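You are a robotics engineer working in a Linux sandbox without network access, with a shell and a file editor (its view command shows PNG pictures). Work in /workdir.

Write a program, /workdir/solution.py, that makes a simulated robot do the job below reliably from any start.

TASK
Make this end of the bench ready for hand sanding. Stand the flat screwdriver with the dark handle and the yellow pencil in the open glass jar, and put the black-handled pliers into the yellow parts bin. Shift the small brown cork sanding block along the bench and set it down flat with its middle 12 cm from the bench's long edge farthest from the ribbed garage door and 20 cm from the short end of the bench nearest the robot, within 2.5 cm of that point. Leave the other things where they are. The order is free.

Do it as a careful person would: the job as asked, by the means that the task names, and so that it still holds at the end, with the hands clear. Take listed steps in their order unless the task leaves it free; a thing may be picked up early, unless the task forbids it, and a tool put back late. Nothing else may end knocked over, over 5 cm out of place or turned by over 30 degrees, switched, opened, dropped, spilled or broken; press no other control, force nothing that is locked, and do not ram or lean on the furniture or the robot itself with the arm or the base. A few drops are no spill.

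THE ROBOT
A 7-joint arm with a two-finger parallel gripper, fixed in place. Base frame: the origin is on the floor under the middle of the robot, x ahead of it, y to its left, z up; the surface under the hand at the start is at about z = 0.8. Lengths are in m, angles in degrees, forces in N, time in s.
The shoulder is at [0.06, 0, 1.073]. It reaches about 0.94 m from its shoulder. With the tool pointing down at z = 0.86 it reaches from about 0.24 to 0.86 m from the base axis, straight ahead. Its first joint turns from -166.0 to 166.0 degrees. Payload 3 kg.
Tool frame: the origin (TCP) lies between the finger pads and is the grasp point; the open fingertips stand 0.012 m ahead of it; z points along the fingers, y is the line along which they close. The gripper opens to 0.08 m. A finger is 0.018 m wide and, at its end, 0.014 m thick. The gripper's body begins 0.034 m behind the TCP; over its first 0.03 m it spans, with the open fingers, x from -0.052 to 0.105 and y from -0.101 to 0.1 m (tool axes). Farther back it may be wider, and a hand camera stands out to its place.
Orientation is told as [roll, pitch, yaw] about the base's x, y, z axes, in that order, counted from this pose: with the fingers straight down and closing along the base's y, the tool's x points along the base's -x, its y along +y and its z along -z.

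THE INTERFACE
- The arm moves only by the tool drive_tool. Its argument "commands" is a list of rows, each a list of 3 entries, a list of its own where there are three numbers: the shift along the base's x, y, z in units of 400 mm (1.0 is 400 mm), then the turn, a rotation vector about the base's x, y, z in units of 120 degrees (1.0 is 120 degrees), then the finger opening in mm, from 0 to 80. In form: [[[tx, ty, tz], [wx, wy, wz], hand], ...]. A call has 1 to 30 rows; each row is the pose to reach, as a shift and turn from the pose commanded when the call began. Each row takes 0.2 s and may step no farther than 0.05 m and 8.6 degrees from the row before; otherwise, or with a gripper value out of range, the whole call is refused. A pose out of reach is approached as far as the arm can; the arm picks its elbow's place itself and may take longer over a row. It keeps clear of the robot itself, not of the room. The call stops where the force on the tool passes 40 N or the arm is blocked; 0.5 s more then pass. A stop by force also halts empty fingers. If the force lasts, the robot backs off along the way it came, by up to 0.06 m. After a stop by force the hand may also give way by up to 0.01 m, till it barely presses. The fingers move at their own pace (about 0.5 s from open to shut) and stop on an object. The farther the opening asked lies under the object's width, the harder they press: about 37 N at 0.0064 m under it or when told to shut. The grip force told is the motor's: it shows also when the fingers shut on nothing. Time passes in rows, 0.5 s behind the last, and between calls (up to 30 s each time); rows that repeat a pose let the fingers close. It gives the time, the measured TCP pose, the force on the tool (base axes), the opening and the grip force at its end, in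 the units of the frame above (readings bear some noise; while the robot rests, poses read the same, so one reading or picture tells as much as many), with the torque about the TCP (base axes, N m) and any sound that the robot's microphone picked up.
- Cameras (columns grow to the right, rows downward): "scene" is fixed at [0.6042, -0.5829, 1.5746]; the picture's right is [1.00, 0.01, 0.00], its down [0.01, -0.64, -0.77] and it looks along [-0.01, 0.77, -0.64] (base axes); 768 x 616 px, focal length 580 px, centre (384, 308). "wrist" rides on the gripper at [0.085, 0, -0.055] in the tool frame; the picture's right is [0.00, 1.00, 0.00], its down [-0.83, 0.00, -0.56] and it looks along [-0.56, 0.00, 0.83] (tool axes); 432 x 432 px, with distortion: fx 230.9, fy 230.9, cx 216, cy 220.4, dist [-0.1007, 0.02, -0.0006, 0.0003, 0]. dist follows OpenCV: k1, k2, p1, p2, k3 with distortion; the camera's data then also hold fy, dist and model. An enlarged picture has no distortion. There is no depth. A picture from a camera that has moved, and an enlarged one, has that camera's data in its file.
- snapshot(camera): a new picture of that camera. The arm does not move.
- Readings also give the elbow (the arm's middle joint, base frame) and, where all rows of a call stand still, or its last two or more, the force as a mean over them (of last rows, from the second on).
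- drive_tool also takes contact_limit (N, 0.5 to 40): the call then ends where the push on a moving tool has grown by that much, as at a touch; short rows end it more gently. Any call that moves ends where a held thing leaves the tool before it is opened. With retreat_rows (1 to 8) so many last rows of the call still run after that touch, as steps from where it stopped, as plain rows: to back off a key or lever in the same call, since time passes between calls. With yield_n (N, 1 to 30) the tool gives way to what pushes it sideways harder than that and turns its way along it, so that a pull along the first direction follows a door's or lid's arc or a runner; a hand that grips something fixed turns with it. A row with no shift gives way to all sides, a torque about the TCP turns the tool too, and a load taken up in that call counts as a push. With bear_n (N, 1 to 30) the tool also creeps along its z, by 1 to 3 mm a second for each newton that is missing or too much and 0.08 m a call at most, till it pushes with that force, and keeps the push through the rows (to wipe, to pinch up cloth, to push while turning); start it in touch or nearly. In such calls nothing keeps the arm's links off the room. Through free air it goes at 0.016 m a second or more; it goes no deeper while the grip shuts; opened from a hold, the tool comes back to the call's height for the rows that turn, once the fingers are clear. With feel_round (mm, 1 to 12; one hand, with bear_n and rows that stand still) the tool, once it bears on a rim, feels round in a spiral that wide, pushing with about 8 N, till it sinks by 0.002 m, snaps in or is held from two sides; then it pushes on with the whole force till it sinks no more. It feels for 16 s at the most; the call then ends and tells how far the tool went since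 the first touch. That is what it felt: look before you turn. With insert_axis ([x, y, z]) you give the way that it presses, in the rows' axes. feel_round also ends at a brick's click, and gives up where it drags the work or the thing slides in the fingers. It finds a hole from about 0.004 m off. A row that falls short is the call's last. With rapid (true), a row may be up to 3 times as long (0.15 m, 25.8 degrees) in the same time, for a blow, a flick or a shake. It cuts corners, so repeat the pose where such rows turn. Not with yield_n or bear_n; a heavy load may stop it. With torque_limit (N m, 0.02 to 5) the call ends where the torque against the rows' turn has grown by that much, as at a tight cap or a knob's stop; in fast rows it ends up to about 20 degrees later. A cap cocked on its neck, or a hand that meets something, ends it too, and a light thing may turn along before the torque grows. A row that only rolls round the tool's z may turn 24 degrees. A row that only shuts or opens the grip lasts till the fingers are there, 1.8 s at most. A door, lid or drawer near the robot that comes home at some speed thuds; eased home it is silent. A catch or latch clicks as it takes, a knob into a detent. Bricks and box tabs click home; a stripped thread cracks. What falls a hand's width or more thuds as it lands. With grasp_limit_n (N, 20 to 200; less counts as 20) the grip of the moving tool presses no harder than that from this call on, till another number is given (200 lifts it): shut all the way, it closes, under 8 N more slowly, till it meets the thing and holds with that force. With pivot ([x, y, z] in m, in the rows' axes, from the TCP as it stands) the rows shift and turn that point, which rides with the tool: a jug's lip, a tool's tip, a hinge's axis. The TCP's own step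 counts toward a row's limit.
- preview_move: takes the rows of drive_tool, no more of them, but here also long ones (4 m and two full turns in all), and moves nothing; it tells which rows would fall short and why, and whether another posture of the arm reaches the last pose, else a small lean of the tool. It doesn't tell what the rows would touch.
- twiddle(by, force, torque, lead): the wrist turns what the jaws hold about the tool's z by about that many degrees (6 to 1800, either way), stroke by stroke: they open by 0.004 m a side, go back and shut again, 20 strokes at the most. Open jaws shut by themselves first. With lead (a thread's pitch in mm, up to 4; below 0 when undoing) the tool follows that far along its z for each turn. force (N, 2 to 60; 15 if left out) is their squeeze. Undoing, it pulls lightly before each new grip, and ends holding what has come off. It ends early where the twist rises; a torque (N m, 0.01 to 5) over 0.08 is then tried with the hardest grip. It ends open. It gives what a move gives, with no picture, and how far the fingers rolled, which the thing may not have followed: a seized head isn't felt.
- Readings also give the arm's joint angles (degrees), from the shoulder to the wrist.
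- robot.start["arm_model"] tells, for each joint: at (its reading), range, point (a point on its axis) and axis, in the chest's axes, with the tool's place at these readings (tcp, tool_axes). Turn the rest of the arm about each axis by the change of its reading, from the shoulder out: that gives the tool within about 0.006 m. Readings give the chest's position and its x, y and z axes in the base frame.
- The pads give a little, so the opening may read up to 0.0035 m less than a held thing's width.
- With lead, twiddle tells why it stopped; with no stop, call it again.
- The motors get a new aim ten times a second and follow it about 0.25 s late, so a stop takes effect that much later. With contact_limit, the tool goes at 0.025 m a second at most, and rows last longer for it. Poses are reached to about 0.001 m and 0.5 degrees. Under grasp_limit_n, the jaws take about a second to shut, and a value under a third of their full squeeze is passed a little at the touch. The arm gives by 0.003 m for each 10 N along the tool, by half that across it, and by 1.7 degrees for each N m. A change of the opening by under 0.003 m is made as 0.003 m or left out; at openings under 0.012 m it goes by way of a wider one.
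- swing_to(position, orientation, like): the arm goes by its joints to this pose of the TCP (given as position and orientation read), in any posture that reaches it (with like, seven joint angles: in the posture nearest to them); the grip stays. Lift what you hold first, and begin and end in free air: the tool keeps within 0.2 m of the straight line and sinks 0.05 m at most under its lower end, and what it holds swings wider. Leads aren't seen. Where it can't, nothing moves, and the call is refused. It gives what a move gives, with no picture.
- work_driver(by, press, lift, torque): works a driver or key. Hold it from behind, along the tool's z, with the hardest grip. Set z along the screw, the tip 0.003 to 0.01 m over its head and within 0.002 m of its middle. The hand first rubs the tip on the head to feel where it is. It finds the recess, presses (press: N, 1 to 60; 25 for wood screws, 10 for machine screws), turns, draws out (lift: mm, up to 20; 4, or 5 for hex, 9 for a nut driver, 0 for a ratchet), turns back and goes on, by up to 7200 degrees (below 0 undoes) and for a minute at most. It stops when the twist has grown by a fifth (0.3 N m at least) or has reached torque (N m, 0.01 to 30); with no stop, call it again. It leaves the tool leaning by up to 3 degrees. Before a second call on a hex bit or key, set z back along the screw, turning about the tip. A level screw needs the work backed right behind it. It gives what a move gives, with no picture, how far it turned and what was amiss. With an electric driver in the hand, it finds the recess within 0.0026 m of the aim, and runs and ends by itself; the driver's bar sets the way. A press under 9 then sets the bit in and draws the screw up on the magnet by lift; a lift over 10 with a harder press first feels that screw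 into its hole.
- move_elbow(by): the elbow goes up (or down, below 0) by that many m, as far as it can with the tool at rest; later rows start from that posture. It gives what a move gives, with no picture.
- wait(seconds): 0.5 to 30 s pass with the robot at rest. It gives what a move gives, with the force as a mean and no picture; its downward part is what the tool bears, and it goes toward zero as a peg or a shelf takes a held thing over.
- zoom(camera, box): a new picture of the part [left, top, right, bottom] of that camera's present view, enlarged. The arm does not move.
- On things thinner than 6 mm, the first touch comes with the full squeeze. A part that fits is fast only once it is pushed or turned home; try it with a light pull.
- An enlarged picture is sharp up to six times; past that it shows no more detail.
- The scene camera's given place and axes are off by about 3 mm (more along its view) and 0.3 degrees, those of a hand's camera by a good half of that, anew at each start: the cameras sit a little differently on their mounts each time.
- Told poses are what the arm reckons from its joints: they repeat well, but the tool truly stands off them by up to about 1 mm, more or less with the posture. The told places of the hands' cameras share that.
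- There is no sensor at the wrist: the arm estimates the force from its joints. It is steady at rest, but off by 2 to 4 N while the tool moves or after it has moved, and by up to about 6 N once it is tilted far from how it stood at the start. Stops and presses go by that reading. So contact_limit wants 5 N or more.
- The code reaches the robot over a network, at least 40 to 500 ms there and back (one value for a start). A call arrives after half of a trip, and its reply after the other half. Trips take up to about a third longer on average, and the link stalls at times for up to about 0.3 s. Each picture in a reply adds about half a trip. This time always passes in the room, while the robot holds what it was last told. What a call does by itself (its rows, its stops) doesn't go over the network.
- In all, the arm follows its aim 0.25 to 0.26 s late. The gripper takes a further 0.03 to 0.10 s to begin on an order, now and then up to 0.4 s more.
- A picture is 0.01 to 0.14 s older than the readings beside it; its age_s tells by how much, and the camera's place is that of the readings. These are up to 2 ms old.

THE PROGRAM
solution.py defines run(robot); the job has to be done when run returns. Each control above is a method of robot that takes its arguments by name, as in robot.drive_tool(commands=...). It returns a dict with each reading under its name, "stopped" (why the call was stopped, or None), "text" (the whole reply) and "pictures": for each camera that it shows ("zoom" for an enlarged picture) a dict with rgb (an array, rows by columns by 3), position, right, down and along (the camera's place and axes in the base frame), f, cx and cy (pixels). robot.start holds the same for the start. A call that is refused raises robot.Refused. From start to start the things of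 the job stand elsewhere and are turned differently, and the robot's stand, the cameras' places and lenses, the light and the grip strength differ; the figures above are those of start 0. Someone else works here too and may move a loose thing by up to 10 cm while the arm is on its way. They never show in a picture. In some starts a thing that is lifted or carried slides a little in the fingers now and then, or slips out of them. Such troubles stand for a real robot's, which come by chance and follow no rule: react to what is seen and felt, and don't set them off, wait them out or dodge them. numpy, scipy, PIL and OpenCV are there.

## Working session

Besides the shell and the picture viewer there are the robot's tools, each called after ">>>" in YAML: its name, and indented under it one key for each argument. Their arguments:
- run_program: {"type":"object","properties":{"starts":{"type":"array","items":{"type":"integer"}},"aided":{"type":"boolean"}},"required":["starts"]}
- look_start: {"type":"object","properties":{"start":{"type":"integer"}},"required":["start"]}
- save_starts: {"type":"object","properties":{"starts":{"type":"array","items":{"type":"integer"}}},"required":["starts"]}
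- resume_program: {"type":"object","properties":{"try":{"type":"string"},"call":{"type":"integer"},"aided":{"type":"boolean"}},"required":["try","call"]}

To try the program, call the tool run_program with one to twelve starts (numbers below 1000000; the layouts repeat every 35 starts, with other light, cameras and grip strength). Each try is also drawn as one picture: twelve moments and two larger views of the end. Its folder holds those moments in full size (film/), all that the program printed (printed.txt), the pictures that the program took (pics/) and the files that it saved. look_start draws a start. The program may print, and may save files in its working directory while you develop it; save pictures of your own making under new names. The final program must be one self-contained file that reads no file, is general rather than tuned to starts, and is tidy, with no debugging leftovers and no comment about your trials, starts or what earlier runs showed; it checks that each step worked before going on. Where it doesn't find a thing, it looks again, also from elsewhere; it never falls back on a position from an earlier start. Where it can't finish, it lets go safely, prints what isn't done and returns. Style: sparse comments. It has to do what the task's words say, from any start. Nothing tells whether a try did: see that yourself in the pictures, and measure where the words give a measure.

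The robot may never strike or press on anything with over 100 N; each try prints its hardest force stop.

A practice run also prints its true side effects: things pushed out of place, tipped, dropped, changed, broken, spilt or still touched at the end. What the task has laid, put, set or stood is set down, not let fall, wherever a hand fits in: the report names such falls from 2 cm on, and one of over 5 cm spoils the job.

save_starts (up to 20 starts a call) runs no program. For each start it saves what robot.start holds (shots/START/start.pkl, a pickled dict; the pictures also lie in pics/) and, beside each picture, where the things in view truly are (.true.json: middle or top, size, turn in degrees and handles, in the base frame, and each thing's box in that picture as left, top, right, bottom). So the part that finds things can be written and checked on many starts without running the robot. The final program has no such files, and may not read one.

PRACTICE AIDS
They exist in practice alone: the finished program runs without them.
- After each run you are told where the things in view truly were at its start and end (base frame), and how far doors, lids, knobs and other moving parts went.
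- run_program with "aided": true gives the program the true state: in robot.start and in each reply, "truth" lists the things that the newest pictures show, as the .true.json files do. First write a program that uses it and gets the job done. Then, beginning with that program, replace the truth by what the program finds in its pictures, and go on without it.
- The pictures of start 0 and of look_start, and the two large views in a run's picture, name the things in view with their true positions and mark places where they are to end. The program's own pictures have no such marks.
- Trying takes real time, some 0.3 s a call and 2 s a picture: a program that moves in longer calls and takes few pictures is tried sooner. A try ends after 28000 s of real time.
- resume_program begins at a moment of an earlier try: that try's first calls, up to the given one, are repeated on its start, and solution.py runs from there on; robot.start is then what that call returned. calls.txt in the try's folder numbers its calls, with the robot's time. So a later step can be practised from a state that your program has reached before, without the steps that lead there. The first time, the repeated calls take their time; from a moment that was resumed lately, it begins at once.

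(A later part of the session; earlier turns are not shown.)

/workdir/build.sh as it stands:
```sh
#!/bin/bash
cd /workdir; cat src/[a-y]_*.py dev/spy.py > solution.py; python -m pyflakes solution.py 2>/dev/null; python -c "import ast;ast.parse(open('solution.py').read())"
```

```bash
cd /workdir; cat src/d_plan.py
```

```text
# ---------------------------------------------------------------- planning

TOOLS = {tool.name: tool for tool in (PENCIL, SCREWDRIVER, PLIERS)}
CONTAINERS = {"pencil": "jar", "screwdriver": "jar", "pliers": "bin"}
HELD_WIDTHS = {"pencil": (0.003, 0.011), "screwdriver": (0.018, 0.036), "pliers": (0.018, 0.062),
               "block": (0.054, 0.074)}
OPEN_TO_TAKE = {"pencil": 0.026, "screwdriver": 0.05, "pliers": 0.076, "block": 0.08}
OPEN_TO_LEAVE = {"pencil": 0.014, "screwdriver": 0.046, "pliers": 0.066, "block": 0.08}
TRAVEL_HEIGHT, LOW_LIFT = 0.18, 0.015
SAFE_FROM_EDGE = 0.13
PIVOT = np.radians(7)


def body_points(name, grow=0.0):
    if name in TOOLS:
        return TOOLS[name].points(grow)
    x, y = BLOCK_LENGTH / 2 + grow, BLOCK_WIDTH / 2 + grow
    return tapered_box([(0, -x, x, -y, y), (BLOCK_HEIGHT, -x, x, -y, y)], 0.01)


def resting(name):
    return TOOLS[name].resting if name in TOOLS else np.eye(4)


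def half_length(name):
    return TOOLS[name].reach if name in TOOLS else BLOCK_LENGTH / 2


def loaded_hand(name, hold):
    return np.vstack([hand_points(OPEN_TO_LEAVE[name]), apply(np.linalg.inv(hold), body_points(name))])


def holds(name, stations, tilts, skews=(0,), offsets=(0,)):
    """Tool poses in the frame of a lying thing, for pads at the stations and fingers leaning by the tilts."""
    station, tilt, skew, offset, flip = combos(stations, np.radians(tilts), np.radians(skews), offsets, (0, np.pi))
    corner = 0.0085 * np.cos(tilt) + 0.009 * np.abs(np.sin(tilt))
    middle = {"pencil": 0, "screwdriver": 0.012, "pliers": 0, "block": 0.015}[name]
    pads = shift(station, offset, np.maximum(middle, corner + 0.001))
    poses = pads @ turn("z", skew) @ turn("y", -tilt) @ turn("z", flip) @ frame(TOOL_DOWN, PAD_Z * UP)
    return np.linalg.inv(resting(name)) @ poses


# Holds by one end reach down into a container; holds near the middle carry a thing from place to place.
END_HOLDS = {
    "pencil": np.vstack([holds("pencil", [-0.059], [0, 20, 32, 45]), holds("pencil", [0.048], [-32, -45])]),
    "screwdriver": holds("screwdriver", [-0.075], [-15, 0, 15, 30, 42]),
    "pliers": holds("pliers", [-0.066], [0, 15, 30, 42]),
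}
LEVEL_HOLDS = {
    "pencil": holds("pencil", [0, -0.03, 0.03, -0.055, 0.05], [0, -20, 20, -40, 40], [0, -20, 20]),
    "screwdriver": holds("screwdriver", [-0.045, -0.08, -0.012], [0, -20, 20, -40, 40], [0, -15, 15]),
    "pliers": np.vstack([holds("pliers", [-0.015, 0.011, -0.04, -0.07], [0, -20, 20, -40, 40], [0, -10, 10]),
                         holds("pliers", [0.05], [0, -20, 20, -40, 40], [0, -15, 15], [0, -0.017, 0.017])]),
    "block": holds("block", [0, -0.022, 0.022, -0.042, 0.042], [0, -15, 15, -30, 30, -43, 43], [0, -9, 9, -16, 16]),
}
# The x, y and z of spots on top of a thing by which it can be dragged, the best first.
TOP_SPOTS = {
    "pencil": ([0, -0.025, 0.025, -0.05, 0.05], [0], [0.0037]),
    "screwdriver": ([-0.045, -0.065, -0.085], [0], [0.0157]),
    "pliers": ([PLIERS_HINGE, 0.06], [0, -0.007, 0.007], [0.0055]),
    "block": ([0, -0.03, 0.03], [0, -0.015, 0.015], [BLOCK_HEIGHT]),
}


def pads_of(hold):
    return hold[:3, 3] + PAD_Z * hold[:3, 2]


def tilt_of(hold):
    return np.arctan2(hold[0, 2], -hold[2, 2])


def swung(hold, angle):
    """The hold after the thing has turned between the pads; a positive angle lowers its working end."""
    return shift(*pads_of(hold)) @ turn("y", -angle) @ shift(*-pads_of(hold)) @ hold


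def aligned(hold):
    """The hold after a tool has lined itself up between the closing pads."""
    x, y, z = pads_of(hold)
    return shift(x, 0, z) @ turn("z", np.arctan(hold[0, 1] / hold[1, 1])) @ shift(-x, -y, -z) @ hold


def easing(places, hold, tip, steeper, pivot):
    """Tool poses that set a thing's tip down and then lower the rest of it round the tip, to places @ hold.

    On the way the thing's slope lessens by steeper, and it turns between the pads by pivot."""
    lead = np.sign(tip) * PIVOT
    share = np.linspace(1, 0, 7).reshape((-1,) + (1,) * (places.ndim - 2))
    poses = places @ shift(tip) @ turn("y", share * (steeper + lead)) @ shift(-tip)
    return shift(z=0.008 * share ** 4) @ poses @ swung(hold, share * (pivot + lead))


def jar_places(name, hold):
    """Poses of a tool standing on the jar's floor, and how far its middle would sink from each."""
    bearing, lean, foot = combos(np.radians(np.arange(0, 360, 12)), np.radians([-21, -16, -8, 0, 6, 12, 17, 21]),
                                 span(-0.024, 0.024, 0.006))
    end = -np.sign(hold[0, 3])
    poses = (turn("z", bearing) @ shift(foot, 0, JAR_FLOOR + 0.001) @ turn("y", np.pi / 2 - lean)
             @ turn("z", (end < 0) * np.pi) @ shift(-end * TOOLS[name].reach))
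    return poses, 0.075 * (np.cos(lean) - np.cos(0.55)) + 0.05 * np.abs(foot)


def bin_places():
    """Poses of the pliers with the nose on the bin's floor, their slopes, and how far their middle would sink."""
    bearing, slope, x, y, roll = combos(np.radians(np.arange(0, 360, 15)),
                                        np.radians([27, 30, 33, 37, 42, 48, 55, 62, 70]),
                                        span(-0.08, 0.08, 0.02), span(-0.04, 0.04, 0.02),
                                        np.radians([-32, -16, 0, 16, 32]))
    noses = shift(x, y, BIN_FLOOR + 0.003) @ turn("z", bearing)
    poses = noses @ turn("y", slope) @ turn("x", roll) @ shift(-PLIERS.reach)
    handles = np.abs(apply(noses, [(-0.16, 0, 0)])[:, 0, :2]) + 0.02
    leaning = np.clip((handles - [BIN_LENGTH / 2, BIN_WIDTH / 2]).max(1), 0, 0.08)
    return poses, slope, poses[:, 2, 3] + 0.05 * np.hypot(*poses[:, :2, 3].T) + 0.015 * np.abs(roll) + 0.3 * leaning


def cheapest(cost, extra):
    """The least of cost + extra(indices), and its index; extra is worked out only while it can matter."""
    best, order = (np.inf, None), np.argsort(cost)
    for batch in np.split(order, np.arange(200, len(order), 200))[:15]:
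        if not len(batch) or cost[batch[0]] >= best[0] - 0.2:
            break
        total = cost[batch] + extra(batch)
        best = least(best, (total.min(), batch[np.argmin(total)]))
    return best


def least(*plans):
    return min(plans, key=lambda plan: plan[0])


class Planner:
    """Chooses holds and tool poses. Costs are in centimetres of fall, or what is judged as bad as that."""

    def __init__(self, kinematics):
        self.kinematics = kinematics
        self.bench = None
        self.things = {}
        self.standing = {}
        self.spread = 0.0
        self.clutter = Terrain()
        self.failures = []
        self.margin = 0.011

    def terrain(self, without=None, close=None):
        """Everything but one thing, with a margin; a narrow one round the thing that is being worked on."""
        terrain = Terrain()
        for name, pose in self.things.items():
            side, top = (0.004, 0.004) if name == close else (self.margin, 0.7 * self.margin)
            if name == without:
                continue
            if name in TOOLS:
                terrain.add_balls(pose, gaping(TOOLS[name].balls, self.spread * (name == "pliers")),
                                  0.4 * side, 0.4 * top)
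            elif name == "block":
                terrain.add_boxes(pose, BLOCK_BOXES, 0.4 * side, 0.4 * top)
            elif name == "jar":
                terrain.add_ring(pose, 0, JAR_RADIUS, JAR_FLOOR)
                terrain.add_ring(pose, JAR_MOUTH - side, JAR_RADIUS + self.margin, JAR_HEIGHT + top)
            else:
                terrain.add_boxes(pose, BIN_BOXES if name == "bin" else SANDER_BOXES, side, top)
        if "screwdriver" in self.standing and without != "screwdriver":
            terrain.add_balls(self.things["jar"] @ self.standing["screwdriver"], SCREWDRIVER.balls, self.margin, 0.01)
        return terrain

    def canopy(self):
        """The level above which the hand may travel."""
        canopy = Terrain(TRAVEL_HEIGHT)
        if "sander" in self.things:
            canopy.add_boxes(self.things["sander"], SANDER_BOXES, 0.04, 0.03)
        if "screwdriver" in self.standing:
            canopy.add_ring(self.things["jar"], 0, 0.13, 2 * SCREWDRIVER.reach + 0.025)
        return canopy

    def mark_clutter(self, grid, bare):
        """Treat whatever is neither bare bench nor a known thing as a low obstacle."""
        known = self.terrain()
        near = ndimage.binary_dilation(known.heights[known.cells(grid.points)] > BENCH_Z + 0.001, iterations=14)
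        blobs = ndimage.binary_dilation(ndimage.binary_opening(~bare & ~near, iterations=4), iterations=12) & ~near
        self.clutter = Terrain()
        self.clutter.heights[self.clutter.cells(grid.points[blobs])] = BENCH_Z + 0.035
        self.clutter.heights = ndimage.maximum_filter(self.clutter.heights, 3)

    def from_edge(self, points):
        local = apply(np.linalg.inv(self.bench), points)
        return np.minimum(local[..., 0], BENCH_WIDTH / 2 - np.abs(local[..., 1]))

    def edge_risk(self, points):
        """Cost of lifting a thing from where it could bounce off the bench if it fell."""
        return 200 * np.maximum(0, SAFE_FROM_EDGE - self.from_edge(points)) ** 2

    def fits(self, terrain, poses, points):
        """Which of the tool poses are within reach and clear of everything."""
        free = (self.kinematics.stretch(poses) < FULL_STRETCH) & (poses[:, 2, 2] < -0.1)
        for some in (points[::9], points):
            free[free] = terrain.gap(poses[free], some) > 0
        return free

    def posture(self, terrain, poses, points):
        """Cost of the arm's posture at the poses, and on the way up from them to travel height."""
        q, cost = self.kinematics.solve(poses)
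        cost[terrain.clearance(self.kinematics.links(q)) < 0.012] = np.inf
        from_column = np.linalg.norm(apply(poses, HAND_BODY[::5])[..., :2] - self.kinematics.shoulder[:2], axis=-1)
        cost += np.where(from_column.min(1) < 0.14, np.inf, 20 * np.maximum(0, 0.2 - from_column.min(1)))
        good = np.isfinite(cost)
        if good.any():
            lift = np.maximum(0, -self.canopy().gap(poses[good], points))
            top = self.kinematics.raised(poses[good], lift)
            drawn = np.linalg.norm((top - poses[good])[:, :2, 3], axis=1)
            way = self.kinematics.raised(poses[good][drawn > 0], span(0.15, 1, 0.15)[:, None] * lift[drawn > 0])
            drawn[drawn > 0] += np.where(terrain.gap(way, points).reshape(len(way), -1).min(0) < 0, np.inf, 0)
            cost[good] = np.maximum(cost[good], self.kinematics.solve(top, q[good])[1]) + 10 * drawn
        for failure in self.failures:
            distance, angle = apart(failure, poses)
            cost += 2.5 * ((distance < 0.03) & (angle < 0.25))
        return cost

    def reaching(self, name, poses, terrain):
        """Cost of bringing the open hand down to each of the poses."""
        cost = np.full(len(poses), np.inf)
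        points = hand_points(OPEN_TO_TAKE[name])
        free = self.fits(terrain, poses, points)
        if free.any():
            cluttered = self.clutter.gap(poses[free], HAND_BODY) < 0
            cost[free] = self.posture(terrain, poses[free], points) + 1.5 * cluttered
        return cost

    def taking(self, name, options):
        return self.reaching(name, self.things[name] @ options, self.terrain(close=name))

    def inward(self, name, place, tool):
        """The tool pose, just off the bench, to which a thing near an edge had best be drawn before it is lifted."""
        offsets = np.vstack([distance * circle(24) for distance in span(0.02, 0.16, 0.02)])
        points = np.array([place[:3, 3], tool[:3, 3]])
        cost = self.edge_risk(points + offsets[:, None]).sum(1) + np.linalg.norm(offsets, axis=1)
        useful = cost < self.edge_risk(points).sum() - 0.05
        offsets, cost = offsets[useful], cost[useful]
        terrain, hand, body = self.terrain(), hand_points(OPEN_TO_TAKE[name]), body_points(name, 0.004)
        for share in span(0.125, 1, 0.125):
            moves = shift(*(share * offsets).T)
            poses, places = shift(z=LOW_LIFT) @ moves @ tool, shift(z=0.008) @ moves @ place
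            cost += 0.02 * (self.clutter.gap(places, body) < 0)
            free = self.fits(terrain, poses, hand) & (terrain.gap(places, body) > 0)
            offsets, cost, poses = offsets[free], cost[free], poses[free]
        if not len(poses):
            return None
        posture = self.posture(terrain, np.vstack([poses, [tool]]), hand)
        cost += 0.3 * np.maximum(0, posture[:-1] - min(posture[-1], 3))
        return poses[np.argmin(cost)] if np.isfinite(cost.min()) else None

    def dragging(self, name):
        """A hold that bears on a thing with the shut fingertips, and the pull that draws it out into the open."""
        place, hand, terrain = self.things[name], hand_points(0), self.terrain(name)
        x, y, z, spin, tilt = combos(*TOP_SPOTS[name], np.radians(np.arange(0, 360, 20)), np.radians(span(-40, 40, 10)))
        options = (shift(x, y, z) @ turn("z", spin) @ turn("y", tilt) @ frame(TOOL_DOWN, 0)
                   @ shift(0.009 * np.sign(tilt), 0, -0.012))
        usable = self.fits(terrain, place @ options, hand)
        hold_cost = np.where(usable, np.abs(tilt) + 20 * np.hypot(x - x[0], 3 * y), np.inf)
        hold_cost[usable] += self.posture(terrain, place @ options[usable], hand)

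        pulls = np.vstack([distance * circle(16) for distance in (0.05, 0.08, 0.11)])
        moves = shift(*np.multiply.outer(pulls.T, span(0, 1, 0.25)))
        scrapes = (terrain.headroom(apply(moves @ place, body_points(name))) < -0.004).sum(-1)
        ends = apply(place, [(x[0], 0, z[0])]) + pulls
        crowding = terrain.headroom(ends[:, None] + np.vstack([r * circle(32) for r in span(0.03, 0.13, 0.02)])) < 0
        pull_cost = 30 * crowding.mean(1) + 2 * self.edge_risk(ends) + 5 * np.linalg.norm(pulls, axis=1)
        p, k = combos(np.flatnonzero(scrapes.max(1) <= scrapes[:, 0]), np.flatnonzero(np.isfinite(hold_cost)))

        def on_the_way(some):
            poses = moves[p[some]] @ place @ options[k[some], None]
            free = self.fits(terrain, poses.reshape(-1, 4, 4), hand).reshape(len(some), -1).all(1)
            return np.where(free, self.posture(terrain, poses[:, -1], hand), np.inf)

        total, at = cheapest(pull_cost[p] + hold_cost[k], on_the_way)
        if np.isinf(total):
            raise Trouble(f"found no way to draw the {name} into the open")
        return options[k[at]], pulls[p[at]]

    def into_jar(self, name, hold):
        """Cost and way of standing a tool in the jar: tip through the middle of the mouth, then as deep as can be."""
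        terrain = self.terrain(name, "jar")
        poses, settle = jar_places(name, hold)
        poses, cost = self.things["jar"] @ poses, 100 * settle
        if name == "screwdriver" and "pencil" in self.standing:
            pencil = apply(self.things["jar"] @ self.standing["pencil"], body_points("pencil"))
            handle = apply(poses, [(-0.02, 0, 0)])[:, 0]
            cost += 60 * np.maximum(0, 0.035 - np.linalg.norm((handle - pencil[pencil[:, 2].argmax()])[:, :2], axis=1))
        tools = shift(z=-0.004) @ poses @ hold
        gap = np.maximum(0, -terrain.gap(tools, hand_points(OPEN_TO_LEAVE[name])))
        tools = shift(z=gap) @ tools
        tips = tools @ np.linalg.inv(hold) @ shift(-np.sign(hold[0, 3]) * TOOLS[name].reach)
        entries = shift(*(self.things["jar"] @ shift(z=JAR_HEIGHT - 0.01) - tips)[:, :3, 3].T) @ tools
        ways = np.array([entries, shift(z=0.03) @ tools, tools])
        fits = (gap < 0.045) & (self.kinematics.stretch(ways).max(0) < FULL_STRETCH) & (tools[:, 2, 2] < -0.1)
        fits[fits] = terrain.gap(shift(z=0.012) @ poses[fits], body_points(name, 0.003)) > 0
        cost, k = cheapest(np.where(fits, cost + 150 * gap, np.inf), lambda some: np.maximum(
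            self.posture(terrain, entries[some], loaded_hand(name, hold)),
            self.posture(terrain, tools[some], hand_points(OPEN_TO_LEAVE[name]))))
        return cost, None if k is None else ways[:, k]

    def into_bin(self, hold, hang, may_sag):
        """Cost and last stretch of the way that lays the pliers in the bin; they sag at slopes under hang."""
        terrain, hand = self.terrain("pliers", "bin"), hand_points(OPEN_TO_LEAVE["pliers"])
        body = body_points("pliers", 0.003)[::3]
        places, slopes, settle = bin_places()
        places = self.things["bin"] @ places
        steeper = np.maximum(PIVOT, hang - slopes)
        best = (np.inf, None)
        sags, pivots = ([0, 20, 40] if may_sag else [0], [7, 22, 37, 55]) if hang else ([0], [7])
        for sag, pivot in zip(*np.radians(combos(sags, pivots))):
            first, last = swung(hold, sag), swung(hold, sag - pivot)
            cost = 100 * settle + sag + 0.3 * pivot
            k = np.flatnonzero((cost < best[0]) & ((sag == 0) | (steeper > PIVOT)))
            k = k[self.fits(terrain, places[k] @ last, hand)]
            k = k[terrain.gap(shift(z=0.012) @ places[k], body) > 0]
            ways = easing(places[k], last, PLIERS.reach, steeper[k], pivot)
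            fits = terrain.gap(shift(z=0.004) @ ways[0] @ np.linalg.inv(first), body) > 0
            for poses in ways[:-1:2]:
                fits[fits] = self.fits(terrain, poses[fits], hand)
            total, at = cheapest(np.where(fits, cost[k], np.inf), lambda some: np.maximum(
                self.posture(terrain, ways[0, some], loaded_hand("pliers", first)),
                self.posture(terrain, ways[-1, some], hand)))
            if total < best[0]:
                best = (total, ways[:, at])
        return best

    def putting(self, name, hold, hang=0.0, may_sag=False):
        return self.into_bin(hold, hang, may_sag) if name == "pliers" else self.into_jar(name, hold)

    def free_places(self, name, around):
        """Poses on the bench, round the given points, at which the thing could lie, and the cost of each."""
        x, y, angle = combos(span(-0.12, 0.12, 0.04), span(-0.12, 0.12, 0.04), np.radians(np.arange(0, 360, 20)))
        poses = np.vstack([flat(point[0] + x, point[1] + y, angle) for point in around])
        near, far = (body_points(name, grow)[::3] * [1, 1, 0] + 0.0015 * UP for grow in (0.012, 0.035))
        terrain = self.terrain(name)
        poses = poses[(self.from_edge(apply(poses, near)).min(1) > 0.025) & (terrain.gap(poses, near) > 0)]
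        cost = 4 * (self.clutter.gap(poses, near) < 0) + (terrain.gap(poses, far) < 0) + self.edge_risk(poses[:, :3, 3])
        return poses @ resting(name), cost + 3 * np.linalg.norm(poses[:, :3, 3] - around[0], axis=1)

    def carrying(self, name, places, place_cost):
        """Moving a thing level to one of the places: cost, hold and place."""
        options, terrain = LEVEL_HOLDS[name], self.terrain(name)
        skew, tilt, station, offset = np.abs(options[:, (0, 0, 0, 1), (1, 2, 3, 3)]).T
        take_cost = self.taking(name, options) + 6 * skew + 0.5 * tilt + 15 * station + 80 * offset
        if name == "pliers":  # a grip on the handles shuts them, one on the head does not
            take_cost += 20 * self.spread * (options[:, 0, 3] > 0.03)
        best = (np.inf, None, None)
        for k in np.argsort(take_cost):
            if not len(places) or take_cost[k] + np.min(place_cost) >= best[0] - 0.05:
                break
            hold = aligned(options[k]) if name in TOOLS else options[k]
            total = take_cost[k] + place_cost + self.reaching(name, places @ hold, terrain)
            best = least(best, (total.min(), options[k], places[np.argmin(total)]))
        return best

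    def laying(self, name, level, sag, places, cost):
        """The last stretch of the way that lays a thing, sagged or not, on the bench; it ends a little too low."""
        terrain, hand = self.terrain(), hand_points(OPEN_TO_TAKE[name])
        if abs(sag) > PIVOT:
            ways = easing(places, level, np.sign(sag) * half_length(name), sag, sag)
            cost = cost + 3 * self.edge_risk(ways[0, :, :3, 3])
        else:
            ways = shift(z=[[0.02], [0]]) @ places @ level
        fits = terrain.gap(shift(z=0.005) @ places, body_points(name)) > 0
        for poses in ways:
            fits[fits] = self.fits(terrain, shift(z=0.003) @ poses[fits], hand)
        total, k = cheapest(np.where(fits, cost, np.inf), lambda some: np.maximum(
            self.posture(terrain, ways[0, some], hand), self.posture(terrain, ways[-1, some], hand)))
        if k is None or np.isinf(total):
            raise Trouble(f"found no room to set the {name} down")
        return np.vstack([ways[:, k], shift(z=[-0.008]) @ ways[-1, k]])

    def for_tool(self, name, spare, may_move):
        """The hold to take a tool by, and the places to lay it first if it cannot go straight in."""
        options = END_HOLDS[name]
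        put = np.array([self.putting(name, hold)[0] for hold in options])
        direct = put + self.taking(name, options)
        plan = (direct.min(), options[np.argmin(direct)], None)
        if may_move and direct.min() > put.min() + 3:
            places, cost = self.free_places(name, [spare, self.things[name][:3, 3]])
            terrain = self.terrain(name)
            cost += np.min([put[k] + self.reaching(name, places @ options[k], terrain) for k in np.argsort(put)[:4]], 0)
            few = np.argsort(cost)[:200]
            total, hold, _ = self.carrying(name, places[few], cost[few] + 1.5)
            plan = least(plan, (total, hold, (places[few], cost[few])))
        if np.isinf(plan[0]):
            raise Stuck(f"found no way to bring the {name} into the {CONTAINERS[name]}")
        return plan[1:]

    def for_block(self, goal):
        """The hold to take the block by, and its poses at the goal; it had best lie along the bench."""
        angle = np.radians(np.arange(0, 360, 15))
        places = flat(*goal[:2], heading(self.bench) + angle)
        free = self.terrain("block").gap(shift(z=0.001) @ places, body_points("block")) > 0
        places, cost = places[free], 0.3 * np.abs(np.sin(angle[free]))
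        total, hold, _ = self.carrying("block", places, cost)
        if np.isinf(total):
            raise Stuck("found no way to bring the block to its place")
        return hold, (places, cost)

    def viewpoint(self, spot, roll):
        """A tool pose from which the wrist camera looks down on a spot."""
        lean, spin, distance = combos(np.radians(span(-20, 50, 10)), roll + np.radians(span(-40, 40, 20)), (0.42, 0.48))
        poses = (shift(*spot) @ turn("z", self.kinematics.bearing(spot)) @ turn("y", -lean) @ turn("z", spin)
                 @ shift(z=distance) @ turn("y", np.radians(15)) @ frame(TOOL_DOWN, 0) @ shift(*-CAMERA[:3, 3]))
        cost = self.kinematics.solve(poses)[1] + 3 * lean ** 2 + 0.5 * (spin - roll) ** 2
        cost += 20 * np.maximum(0, 0.3 - np.linalg.norm(poses[:, :2, 3] - self.kinematics.shoulder[:2], axis=1))
        cost[apply(poses, HAND_BODY)[..., 2].min(1) < BENCH_Z + 0.26] = np.inf
        return poses[np.argmin(cost)] if np.isfinite(cost.min()) else None

    def route(self, start, joints, goal, points):
        """Poses up from the start and across, at travel height, to above the goal."""
        canopy = self.canopy()

        def lifted(poses, seeds):
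            for _ in range(2):
                poses = self.kinematics.raised(poses, np.maximum(0, -canopy.gap(poses, points)))
            q, cost = self.kinematics.solve(poses, seeds)
            low_links = np.maximum(0, -0.015 - canopy.clearance(self.kinematics.links(q)))
            return self.kinematics.raised(poses, low_links), q, cost

        ends, q, _ = lifted(np.array([start, goal]), np.vstack([joints, self.kinematics.solve(goal[None])[0]]))
        t = np.linspace(0, 1, int(np.abs(q[1] - q[0]).max() / 0.12 + apart(*ends)[0] / 0.08) + 2)[:, None]
        seeds = q[0] + t * (q[1] - q[0])
        by_joints = self.kinematics.forward(seeds)[0]
        by_joints[[0, -1]] = ends
        straight = by_joints.copy()
        straight[:, :3, 3] = ends[0, :3, 3] + t * (ends[1, :3, 3] - ends[0, :3, 3])
        offset = straight[:, :2, 3] - self.kinematics.shoulder[:2]
        radius = np.linalg.norm(offset, axis=1, keepdims=True)
        straight[:, :2, 3] += unit(offset) * np.maximum(0, min(radius[0, 0], radius[-1, 0], 0.38) - radius)
        path, _, cost = lifted(straight, seeds)
        if np.isinf(cost[1:-1]).any():
            path = lifted(by_joints, seeds)[0]
        heights = path[:, 2, 3]
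        path[1:-1] = self.kinematics.raised(path, ndimage.maximum_filter1d(heights, 3) - heights)[1:-1]
        return path, q[1]
```

```bash
cd /workdir; ./build.sh; cat dev/spy.py; cat dev/lib.py
```

```text
import pickle, time, traceback
TN={'pencil':'pencil','screwdriver':'flat screwdriver','pliers':'pliers','block':'sanding block','jar':'brush jar','bin':'parts bin','sander':'sheet sander'}
OUT=[]; SPY=None; PICS=[]; STATES=[]
def packed(p): return dict(p,rgb=cv2.imencode('.png',p['rgb'])[1])
def log(*a): OUT.append(' '.join(str(x) for x in a))
def note(name,pose,*sc):
    w=SPY and SPY.t.get(TN.get(name.split()[0])); e=''
    if w: e='err '+str(((pose[:2,3]-w['centre'][:2])*1000).round())
    log('   see',name,pose[:3,3].round(3),round(float(np.degrees(heading(pose)))),e,np.round(sc,2))
def note_hold(name,a,b):
    f=lambda h:f"{(np.linalg.inv(h)[:3,3]*1000).round()} {np.degrees(np.arctan2(h[0,2],h[0,0])):.0f}"
    log('   hold',name,f(a),'->',f(b))
def note_text(t): log('  ',t)
class Spy:
    def __init__(s,r): s.r=r; s.start=r.start; s.Refused=r.Refused; s.t={x['name']:x for x in r.start.get('truth',[])}; s.n=0; s.job=None
    def __getattr__(s,k):
        def f(**a):
            o=getattr(s.r,k)(**a); s.n+=1; held=s.job and s.job.load and s.job.load.name
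            for x in o.get('truth',[]):
                old=s.t.get(x['name'])
                if old and 'centre' in x and x['name']!=TN.get(held) and np.linalg.norm(np.subtract(old['centre'],x['centre']))>.003: log('   MOVED',x['name'],old['centre'],x['centre'],old.get('yaw'),x.get('yaw'),'tilt',x.get('tilt'))
                s.t[x['name']]=x
            if o.get('pictures') and s.job:
                arm=s.job.arm
                PICS.append(dict(n=s.n,cam=a['camera'],pic=packed(list(o['pictures'].values())[0]),pose=arm.pose,q=arm.joints,opening=arm.opening,truth=dict(s.t),things=dict(s.job.things),held=s.job.load and (s.job.load.name,s.job.load.hold)))
            if k in('snapshot','zoom'): return o
            if 'position' in o:
                w=s.t.get(TN.get(held)); m=''
                if w:
                    R=Rotation.from_euler('xyz',o['orientation'],degrees=True).as_matrix()@TOOL_DOWN
                    m=f"{held} t{w['tilt']} inhand {(R.T@(np.array(w['centre'])-o['position'])*1000).round(0)}"
                log(s.n,k[:5],o['time'],np.round(o['position'],3).tolist(),'q',np.round(o['joint angles']).astype(int).tolist(),'F',o['wrist_force'][2],'op',o['opening'],m,(o['stopped'] or '')[:90],o.get('sound') or '')
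            return o
        return f
def run(robot):
    global SPY
    import faulthandler; faulthandler.enable()
    t0=time.process_time(); SPY=Spy(robot); job=Job(SPY); SPY.job=job
    import builtins
    def p(*a):
        log('PRINT',*a); builtins.print(*a); pl=job.planner
        STATES.append(dict(n=SPY.n,msg=a,things=dict(pl.things),standing=dict(pl.standing),failures=list(pl.failures),margin=pl.margin,load=job.load and dict(vars(job.load)),goal=job.goal))
    globals()['print']=p
    for m in ('take','put_in','lay','confirm','survey','put_aside','drag'):
        def wrap(m=m,f=getattr(job,m)):
            def g(*a): log('==',m,*[x for x in a if isinstance(x,str)],f'cpu {time.process_time()-t0:.0f}'); return f(*a)
            return g
        setattr(job,m,wrap())
    for m,tag in (('search',''),('track',''),('in_jar',' in jar')):
        def wrap(tag=tag,f=getattr(Finder,m)):
            def g(self,*a):
                r=f(self,*a)
                if r[0] is not None and (tag or len(a)!=4): note(self.name+tag,*r)
                return r
            return g
        setattr(Finder,m,wrap())
    rh,lo=job.recheck_hold,job.lower
    def rh2(v): h=job.load.hold; r=rh(v); note_hold(job.load.name,h,job.load.hold); return r
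    def lo2(w,*a,**k):
        r=lo(w,*a,**k)
        if job.load: note_text(f'put {job.load.name}: cost 0 left {r:.3f}')
        return r
    job.recheck_hold,job.lower=rh2,lo2
    ev=job.evidence_inside
    def ev2(n,v): e=ev(n,v); log('   dark share' if n=='pliers' else '   evidence',f'{e:.2f}'); return e
    job.evidence_inside=ev2
    if globals().get('FAKE'):
        rng=np.random.default_rng(int(abs(robot.start['position'][0])*1e4+robot.start['pictures']['scene']['rgb'].sum())%10000); seen=set()
        def fake(n):
            if n in seen or rng.random()<.25: seen.add(n); return
            seen.add(n); pl=job.planner; T=pl.terrain(n); p=job.things[n]
            P=(np.vstack([x.points for x in PARTS[n]]) if n in('bin','jar') else body_points(n))*[1,1,0]
            for _ in range(200):
                a=rng.uniform(0,6.28); q=shift(*(rng.uniform(.04,.1)*np.array([np.cos(a),np.sin(a),0])))@slide(p,np.array([[0,0,rng.uniform(-.5,.5)*(n!='jar')]]))[0]
                Q=apply(q,P); Q[:,2]=BENCH_Z+.002
                if T.clearance(Q)>0 and pl.from_edge(Q).min()>.01 and pl.clutter.clearance(Q)>0: job.things[n]=q; log('== FAKE',n,((q-p)[:2,3]*1000).round()); return
        take,put_in=job.take,job.put_in
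        job.take=lambda n,c:(fake(n),take(n,c))[1]
        job.put_in=lambda:(fake(CONTAINERS[job.load.name]),put_in())[1]
    if globals().get('DROPS'):
        rng=np.random.default_rng(int(abs(robot.start['position'][0])*1e4+robot.start['pictures']['scene']['rgb'].sum())%10000+DROPS); count={}; follow=job.arm.follow; plan={}
        def f2(poses,step=0.035,**o):
            load=job.load
            if load is None or o or step!=0.035: return follow(poses,step,**o)
            if id(load) not in plan: plan[id(load)]=[load,rng.uniform(.04,.2) if count.get(load.name,0)<{'pliers':3,'block':1,'pencil':1,'screwdriver':1}[load.name] else 99]
            pl_=plan[id(load)]; last=job.arm.aim
            for k,p in enumerate(poses):
                pl_[1]-=apart(last,p)[0]; last=p
                if pl_[1]<0 and p[2,3]>.84:
                    follow(poses[:k+1],step); count[load.name]=count.get(load.name,0)+1; log('== DROP',load.name,job.arm.pose[:3,3].round(2))
                    job.arm.grip=min(.08,job.arm.opening+.008); follow([job.arm.aim]*4); job.arm.grip=0; follow([job.arm.aim]*4)
                    SPY.snapshot(camera='scene'); w=SPY.t[TN[load.name]]; log('== LANDED',f"z{w['centre'][2]}t{w['tilt']}"); return None
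            return follow(poses,step)
        job.arm.follow=f2
    if globals().get('HELD'):
        H=pickle.loads(bytes.fromhex(HELD)); job.goal=H['goal']; job.planner.bench=H['bench']; job.things.update(H['things']); job.planner.standing.update(H['standing']); job.done|=set(H['standing']); job.tours=1
        for k,(e,c) in H['cams'].items(): job.eyes.cameras[k].error,job.eyes.cameras[k].bench_colour=e,c
        job.arm.grip=0; job.load=Load('pliers',H['load']['origin'],H['load']['origin']@H['load']['taken'],H['load']['width'])
        job.recheck_hold(job.eyes.look(job.arm.pose[:3,3]-.1*UP,.2)); job.put_aside()
    try: job.run()
    except Exception: log(traceback.format_exc()); raise
    finally:
        log('goal',job.goal,'cpu',round(time.process_time()-t0),'MB',__import__('resource').getrusage(0).ru_maxrss//1024)
        open('log.txt','w').write('\n'.join(OUT))
        pickle.dump(dict(pics=PICS,states=STATES,goal=job.goal,bench=job.planner.bench,cams={k:(c.error,c.bench_colour) for k,c in job.eyes.cameras.items()},start={k:v for k,v in robot.start.items() if k!='pictures'}),open('pics.pkl','wb'))
_ds=door_side
def door_side(views,bench):
    ribs={}
    for side in (-1,1):
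        grid = Grid(bench, (-0.3, 1.5), sorted((0.46 * side, 1.2 * side)), 0.005); counts=[]
        for view in views:
            slope = np.gradient(masked_blur(view.sample(view.light, grid.points), 1), axis=0)
            line = np.nansum(np.clip(slope / 0.03, -1, 1), 1) / np.maximum(np.isfinite(slope).sum(1), 80)
            counts.append(ndimage.label(line > 0.5)[1] + ndimage.label(line < -0.5)[1])
        ribs[side]=counts
    r=_ds(views,bench); log('   door',ribs,r); return r
import glob,os
from common import *
for f in sorted(glob.glob('/workdir/src/[a-y]_*.py')): exec(compile(open(f).read(),f,'exec'))
def truth_things(t,bench_=None):
    th={}
    def F(k,dy=0): return flat(*t[k]['centre'][:2],np.radians(t[k]['yaw']+dy))
    if 'pencil' in t: th['pencil']=F('pencil',-90)@PENCIL.resting
    if 'flat screwdriver' in t: th['screwdriver']=F('flat screwdriver')@SCREWDRIVER.resting
    if 'pliers' in t: th['pliers']=F('pliers')@shift(0,0.007)@PLIERS.resting
    if 'sanding block' in t: th['block']=F('sanding block')
    if 'brush jar' in t: th['jar']=F('brush jar')
    if 'parts bin' in t: th['bin']=F('parts bin',-90)
    if 'sheet sander' in t: th['sander']=F('sheet sander')
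    elif bench_ is not None:
        c,u,v,a=bench_; th['sander']=flat(*(c+.1095*u+.3247*v),np.radians(a+142))
    return th
def true_bench(t):
    c,u,v,a=bench(t); return flat(*(c+.42*v),np.arctan2(u[1],u[0]))
def survey_dirs(): return sorted(glob.glob('/workdir/runs/00[89]_start*'),key=lambda d:int(d.split('start')[1]))
def load_views(L,K,cams):
    views=[]
    for l in L:
        v=View(l['pic'],cams[l['cam']]); sol=[apply(l['pose'],p) for p in fingers(l['opening'])+[PALM]]
        if l['cam']=='scene': sol+=K.solids(l['q'])+[apply(l['pose'],p) for p in FITTINGS]
        v.hide(sol); views.append(v)
    return views
def load_survey(d):
    D=pickle.load(open(d+'/survey.pkl','rb')); K=Kinematics(D['start']); cams={'scene':Camera(1),'wrist':Camera(.6)}
    s=int(d.split('start')[1]); t=load(s%35)[1]
    return s,load_views(D['log'],K,cams),t,cams
def load_cal(d):
    s,V,t,cams=load_survey(d); b,cs=pickle.load(open(d+'/cal.pkl','rb'))
    for c,(e,col) in zip(cams.values(),cs): c.error,c.bench_colour=e,np.float32(col)
    return s,V,t,b
def overlay(v,name,pose,size=280,cue=None,draw=True):
    eye=apply(np.linalg.inv(pose),v.pose[None,:3,3])[0]
    P=[v.project(apply(pose,sum(p.edges(eye,1e-5)).reshape(-1,3)/2)) for p in PARTS[name]]
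    A=np.vstack(P)
    if not np.isfinite(A).all(): return None
    c=(A.min(0)+A.max(0))/2; h=(A.max(0)-A.min(0)).max()*.62
    if (c<0).any() or (c>v.size).any(): return None
    k=size/2/h; M=np.array([[k,0,size/2-k*(c[0]-.5)],[0,k,size/2-k*(c[1]-.5)]])
    src=(255*np.clip(v.rgb/200,0,1)**.7).astype(np.uint8) if cue is None else np.dstack([np.nan_to_num(v.cue(cue)*255).clip(0,255).astype(np.uint8)]*3)
    im=cv2.warpAffine(src,M,(size,size),flags=cv2.INTER_LINEAR)
    for p,col in zip(P,[(0,255,255),(255,0,255),(0,255,0)]):
        if draw:
            for x in (p-c)*k+size/2: cv2.circle(im,(int(round(x[0])),int(round(x[1]))),1,col,-1)
    return im
def load_run(r,s):
    D=pickle.load(open(glob.glob(f'/workdir/runs/{r}_start{s}')[0]+'/pics.pkl','rb')); K=Kinematics(D['start']); cams={'scene':Camera(1),'wrist':Camera(.6)}
    for k,(e,c) in D['cams'].items(): cams[k].error,cams[k].bench_colour=e,np.float32(c)
    for x in D['pics']: x['pic']['rgb']=cv2.imdecode(x['pic']['rgb'],1)
    D['K']=K; D['cameras']=cams; D['by']={x['n']:x for x in D['pics']}
    return D
def run_views(D,ns): return load_views([D['by'][n] for n in ns],D['K'],D['cameras'])
def draw(v,things,h=420,cue=None):
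    im=(255*np.clip(v.rgb/220,0,1)**.7).astype(np.uint8) if cue is None else np.dstack([np.nan_to_num(v.cue(cue)*200+40).clip(0,255).astype(np.uint8)]*3)
    k=h/im.shape[0]; im=cv2.resize(im,None,fx=k,fy=k,interpolation=cv2.INTER_AREA); m=cv2.resize(np.isnan(v.light).astype(np.uint8),im.shape[1::-1],interpolation=cv2.INTER_NEAREST)
    cv2.drawContours(im,cv2.findContours(m,cv2.RETR_LIST,cv2.CHAIN_APPROX_NONE)[0],-1,(255,0,0),1)
    for n,p in things.items():
        for part in PARTS[n.split()[0]]:
            P=v.project(sum(part.edges(p[None],v.pose[:3,3],1e-5)).reshape(-1,3)/2)*k
            for x in P[np.isfinite(P).all(1)].clip(-9,5000): cv2.circle(im,(int(x[0]),int(x[1])),0,(0,255,255) if ' ' not in n else (255,0,255),-1)
    return im
def file_pic(path):
    p=json.load(open(path+'.json')); p=dict(p.get('camera',p)) if isinstance(p.get('camera'),dict) else p
    p['rgb']=cv2.imread(path+'.png')[...,::-1]; return p
def first_tours(part=None):
    """(tag, views of the start and first tour, true bench)"""
    jobs=[('s',d) for d in survey_dirs()]+[('r',d) for d in sorted(glob.glob('/workdir/runs/01[1-9]_start*')+glob.glob('/workdir/runs/0[2-9]*_start*')) if os.path.exists(d+'/pics.pkl')]
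    for kind,d in (jobs if part is None else jobs[part::2]):
        s=int(d.split('start')[1]); tb=true_bench(load(s%35)[1])
        if kind=='s': V=load_survey(d)[1]
        else:
            D=load_run(d.split('/')[-1][:3],s); P=[x for x in D['pics'] if not x['things']]
            if not P: continue
            cams={'scene':Camera(1),'wrist':Camera(.6)}
            if P[0]['cam']!='scene': P=[dict(P[0],cam='scene',pic=file_pic(d+'/pics/000_scene'))]+P
            V=load_views(P[:10],D['K'],cams)
        yield d.split('/')[-1].replace('_start',':'),V,tb
```

>>> run_program:
  starts: [219]
  aided: true

```text
start 219: the program ran to its end; ended at 702 s after 380 calls; force stops 0; side effects: none; picture: runs/072_start219/film.png
truly, at the start (base frame, m): flat screwdriver middle [0.331, 0.464, 0.813], turned -33.0 degrees; brush jar middle [0.124, 0.753, 0.879], turned 84.0 degrees; pencil middle [0.291, 0.589, 0.804], turned 13.0 degrees; pliers middle [0.478, 0.332, 0.808], turned -2.0 degrees; parts bin middle [0.359, 0.871, 0.862], turned 78.0 degrees; sanding block middle [0.101, 0.385, 0.815], turned 0.0 degrees; bench top top [-0.54, 0.72, 0.8], turned 0.0 degrees
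truly, at the end (base frame, m): flat screwdriver middle [0.123, 0.753, 0.904], turned 152.0 degrees; brush jar middle [0.124, 0.753, 0.879], turned 84.0 degrees; pencil middle [0.126, 0.762, 0.872], turned -3.0 degrees; pliers middle [0.387, 0.896, 0.812], turned 176.0 degrees; parts bin middle [0.361, 0.872, 0.862], turned 78.0 degrees; sanding block middle [0.101, 0.385, 0.815], turned 0.0 degrees; bench top top [-0.54, 0.72, 0.8], turned 0.0 degrees; sheet sander switch middle [0.563, 0.631, 0.969], slid to 0.0 (shut 0.0, open 0.01); sheet sander middle [0.57, 0.625, 0.883], turned 142.0 degrees; front paper clamp middle [0.46, 0.681, 0.819], turned to -0.0 degrees (shut 0.0, open 70.0); rear paper clamp middle [0.603, 0.57, 0.819], turned to -0.0 degrees (shut 0.0, open 70.0)
truly, parts that move: sheet sander switch slides from 0 (shut) to 10 (open) mm: 0 at the start, 0 to 0 on the way, 0 at the end; front paper clamp turns from 0 (shut) to 70 (open) degrees: -0 at the start, -0 to -0 on the way, -0 at the end; rear paper clamp turns from 0 (shut) to 70 (open) degrees: -0 at the start, -0 to -0 on the way, -0 at the end
pliers: the pliers slipped out of the fingers
pliers: found no way into the bin with this hold
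pliers: found no way into the bin with this hold
block: found no way to bring the block to its place
block: found no way to bring the block to its place
block: found no way to draw the block into the open
block: found no way to bring the block to its place
block: found no way to bring the block to its place
block: found no way to draw the block into the open
block: found no way to bring the block to its place
block: found no way to bring the block to its place
Not done: the block.
```

```bash
cd /workdir; grep -n -E "see |PRINT|==|goal" runs/072_start219/log.txt | head -150
```

```text
1:== survey cpu 0
7:   see bin [0.361 0.873 0.8  ] -12 err [2. 2.] [0.68]
8:   see sander [0.57  0.625 0.8  ] 142 err [-0.  0.] [0.44]
9:   see jar [0.125 0.755 0.8  ] 180 err [1. 2.] [0.2]
10:   see block [0.411 0.932 0.8  ] -13 err [310. 547.] [0.57]
11:   see screwdriver [0.331 0.464 0.812] -33 err [ 0. -0.] [0.43]
12:   see pliers [0.477 0.34  0.808] -4 err [-1.  8.] [0.56]
13:   see pencil [0.291 0.589 0.804] -77 err [0. 0.] [0.73]
14:== take pencil cpu 20
16:   see pencil [0.291 0.589 0.804] -77 err [0. 0.] [0.82]
18:   see pencil [0.291 0.59  0.804] -77 err [0. 1.] [0.85]
22:   see pencil [0.291 0.591 0.804] -77 err [-0.  2.] [0.82]
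27:== lay cpu 24
29:   see screwdriver [0.33  0.463 0.812] -33 err [-1. -1.] [0.24]
38:   see screwdriver [0.33  0.464 0.812] -33 err [-1. -0.] [0.32]
39:   see pencil [0.517 0.423 0.804] 159 err [-1. -0.] [0.91]
40:== take pencil cpu 27
42:   see pencil [0.517 0.423 0.804] 160 err [-1.  0.] [0.89]
44:   see screwdriver [0.337 0.466 0.812] -38 err [6. 2.] [0.32]
45:   see pencil [0.517 0.423 0.804] 160 err [-1. -0.] [0.92]
49:   see pencil [0.517 0.423 0.804] 160 err [-1. -0.] [0.92]
56:== put_in cpu 31
59:   see jar [0.125 0.754 0.8  ] 180 err [1. 1.] [0.34]
66:   see jar [0.124 0.753 0.8  ] 180 err [0. 0.] [0.31]
72:== confirm pencil cpu 31
73:   see pencil in jar [0.126 0.763 0.873] -94 err [0. 1.] [0.66]
76:   see pencil in jar [0.126 0.763 0.873] -92 err [0. 1.] [0.67]
78:== take pliers cpu 32
80:   see pliers [0.477 0.34  0.808] -3 err [-1.  8.] [0.58]
82:   see pliers [0.477 0.34  0.808] -2 err [-1.  8.] [0.59]
92:== lay cpu 34
103:   see screwdriver [0.336 0.466 0.812] -37 err [5. 2.] [0.34]
104:   see pliers [0.474 0.46  0.808] 163 err [-3. -8.] [0.51]
105:== take pliers cpu 36
108:   see pliers [0.474 0.46  0.808] 162 err [-3. -8.] [0.58]
110:   see pliers [0.472 0.461 0.808] 162 err [-5. -7.] [0.58]
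114:   see pliers [0.469 0.461 0.808] 161 err [-8. -7.] [0.49]
119:PRINT pliers: the pliers slipped out of the fingers
120:== put_aside cpu 37
123:== survey cpu 37
128:   see bin [0.361 0.873 0.8  ] -12 err [2. 2.] [0.68]
129:   see sander [0.57  0.625 0.8  ] 142 err [-0.  0.] [0.45]
130:   see jar [0.126 0.755 0.8  ] 180 err [2. 2.] [0.2]
131:   see block [0.1   0.387 0.8  ] 1 err [-1.  2.] [0.66]
132:   see screwdriver [0.331 0.463 0.812] -33 err [-0. -1.] [0.45]
133:   see pliers [0.462 0.463 0.808] 158 err [-4. -8.] [0.58]
134:   see pliers [0.461 0.463 0.808] 158 err [-5. -8.] [0.58]
135:== take pliers cpu 54
138:   see pliers [0.461 0.463 0.808] 157 err [-5. -8.] [0.58]
140:   see pliers [0.461 0.463 0.808] 158 err [-5. -8.] [0.39]
144:   see pliers [0.461 0.463 0.808] 158 err [-5. -8.] [0.38]
149:== put_in cpu 58
151:   see bin [0.361 0.873 0.8  ] -12 err [2. 2.] [0.65]
153:PRINT pliers: found no way into the bin with this hold
154:== put_aside cpu 58
155:== lay cpu 58
166:   see pliers [0.459 0.464 0.808] 161 err [-5. -7.] [0.59]
167:== survey cpu 59
172:   see bin [0.361 0.872 0.8  ] -12 err [2. 1.] [0.74]
173:   see sander [0.569 0.625 0.8  ] 142 err [-1.  0.] [0.4]
174:   see jar [0.126 0.755 0.8  ] 180 err [2. 2.] [0.23]
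175:   see block [0.099 0.386 0.8  ] -179 err [-2.  1.] [0.51]
176:   see screwdriver [0.33  0.464 0.812] -33 err [-1. -0.] [0.42]
177:   see pliers [0.459 0.463 0.808] 162 err [-5. -8.] [0.57]
178:== take pliers cpu 72
180:   see pliers [0.459 0.463 0.808] 161 err [-5. -8.] [0.59]
185:   see pliers [0.459 0.464 0.808] 162 err [-5. -7.] [0.37]
190:== put_in cpu 74
191:PRINT pliers: found no way into the bin with this hold
192:== put_aside cpu 74
193:== lay cpu 74
204:   see pliers [0.459 0.464 0.808] 160 err [-4. -8.] [0.57]
205:== survey cpu 75
210:   see bin [0.361 0.873 0.8  ] -12 err [2. 2.] [0.69]
211:   see sander [0.569 0.625 0.8  ] 142 err [-1. -0.] [0.45]
212:   see jar [0.125 0.754 0.8  ] 180 err [1. 1.] [0.2]
213:   see block [0.099 0.386 0.8  ] -179 err [-2.  1.] [0.51]
214:   see screwdriver [0.33  0.464 0.812] -33 err [-1. -0.] [0.45]
215:   see pliers [0.46  0.463 0.808] 161 err [-3. -9.] [0.55]
216:== take screwdriver cpu 89
219:   see screwdriver [0.33  0.464 0.812] -33 err [-1.  0.] [0.44]
221:   see screwdriver [0.33  0.464 0.812] -33 err [-1.  0.] [0.49]
224:   see screwdriver [0.33  0.464 0.812] -33 err [-1. -0.] [0.44]
229:== put_in cpu 94
231:   see jar [0.126 0.755 0.8  ] 180 err [2. 2.] [0.24]
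239:   see jar [0.124 0.754 0.8  ] 180 err [-0.  1.] [0.29]
245:== confirm screwdriver cpu 95
246:   see screwdriver in jar [0.127 0.755 0.906] 153 err [4. 2.] [0.36]
248:== take pliers cpu 95
250:   see pliers [0.458 0.465 0.808] 159 err [-5. -7.] [0.58]
252:   see pliers [0.458 0.464 0.808] 160 err [-5. -8.] [0.39]
256:   see pliers [0.458 0.464 0.808] 160 err [-5. -8.] [0.4]
261:== put_in cpu 98
263:   see bin [0.361 0.872 0.8  ] -12 err [2. 1.] [0.61]
269:   see bin [0.361 0.87  0.8  ] -12 err [ 2. -1.] [0.55]
276:== confirm pliers cpu 99
278:   see block [0.391 0.937 0.8  ] -12 err [290. 552.] [0.47]
279:== take block cpu 100
280:PRINT block: found no way to bring the block to its place
281:== put_aside cpu 100
282:== survey cpu 100
288:   see bin [0.363 0.874 0.8  ] -12 err [2. 2.] [0.7]
289:   see sander [0.569 0.625 0.8  ] 142 err [-1.  0.] [0.44]
290:   see jar [0.125 0.754 0.8  ] 180 err [1. 1.] [0.23]
291:   see block [0.1   0.386 0.8  ] 1 err [-1.  1.] [0.61]
292:   see block [0.405 0.934 0.8  ] -14 err [304. 549.] [0.5]
293:== take block cpu 105
294:PRINT block: found no way to bring the block to its place
295:== put_aside cpu 105
296:== survey cpu 105
301:   see bin [0.363 0.873 0.8  ] -12 err [2. 1.] [0.7]
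302:   see sander [0.569 0.625 0.8  ] 142 err [-1.  0.] [0.42]
303:   see jar [0.126 0.755 0.8  ] 180 err [2. 2.] [0.22]
304:   see block [0.099 0.386 0.8  ] 1 err [-2.  1.] [0.54]
305:== drag block cpu 110
306:PRINT block: found no way to draw the block into the open
307:== put_aside cpu 110
308:== survey cpu 110
313:   see bin [0.363 0.874 0.8  ] -12 err [2. 2.] [0.69]
314:   see sander [0.57  0.625 0.8  ] 142 err [-0.  0.] [0.43]
315:   see jar [0.126 0.755 0.8  ] 180 err [2. 2.] [0.21]
316:   see block [0.099 0.386 0.8  ] -179 err [-2.  1.] [0.56]
317:   see block [0.402 0.936 0.8  ] -13 err [301. 551.] [0.5]
318:== take block cpu 115
319:PRINT block: found no way to bring the block to its place
320:== put_aside cpu 115
321:== survey cpu 116
326:   see bin [0.363 0.874 0.8  ] -12 err [2. 2.] [0.71]
327:   see sander [0.569 0.625 0.8  ] 142 err [-1.  0.] [0.45]
328:   see jar [0.126 0.755 0.8  ] 180 err [2. 2.] [0.22]
329:   see block [0.099 0.386 0.8  ] 1 err [-2.  1.] [0.54]
330:   see block [0.403 0.935 0.8  ] -13 err [302. 550.] [0.52]
331:== take block cpu 121
332:PRINT block: found no way to bring the block to its place
333:== put_aside cpu 121
334:== survey cpu 121
339:   see bin [0.363 0.873 0.8  ] -12 err [2. 1.] [0.68]
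340:   see sander [0.569 0.625 0.8  ] 142 err [-1. -0.] [0.44]
341:   see jar [0.125 0.755 0.8  ] 180 err [1. 2.] [0.22]
342:   see block [0.099 0.386 0.8  ] 1 err [-2.  1.] [0.58]
343:== drag block cpu 126
344:PRINT block: found no way to draw the block into the open
345:== put_aside cpu 126
346:== survey cpu 126
351:   see bin [0.363 0.874 0.8  ] -12 err [2. 2.] [0.72]
352:   see sander [0.57  0.625 0.8  ] 142 err [-0.  0.] [0.44]
353:   see jar [0.125 0.754 0.8  ] 180 err [1. 1.] [0.22]
354:   see block [0.1   0.386 0.8  ] -179 err [-1.  1.] [0.61]
355:   see block [0.414 0.933 0.8  ] -13 err [313. 548.] [0.47]
356:== take block cpu 131
```

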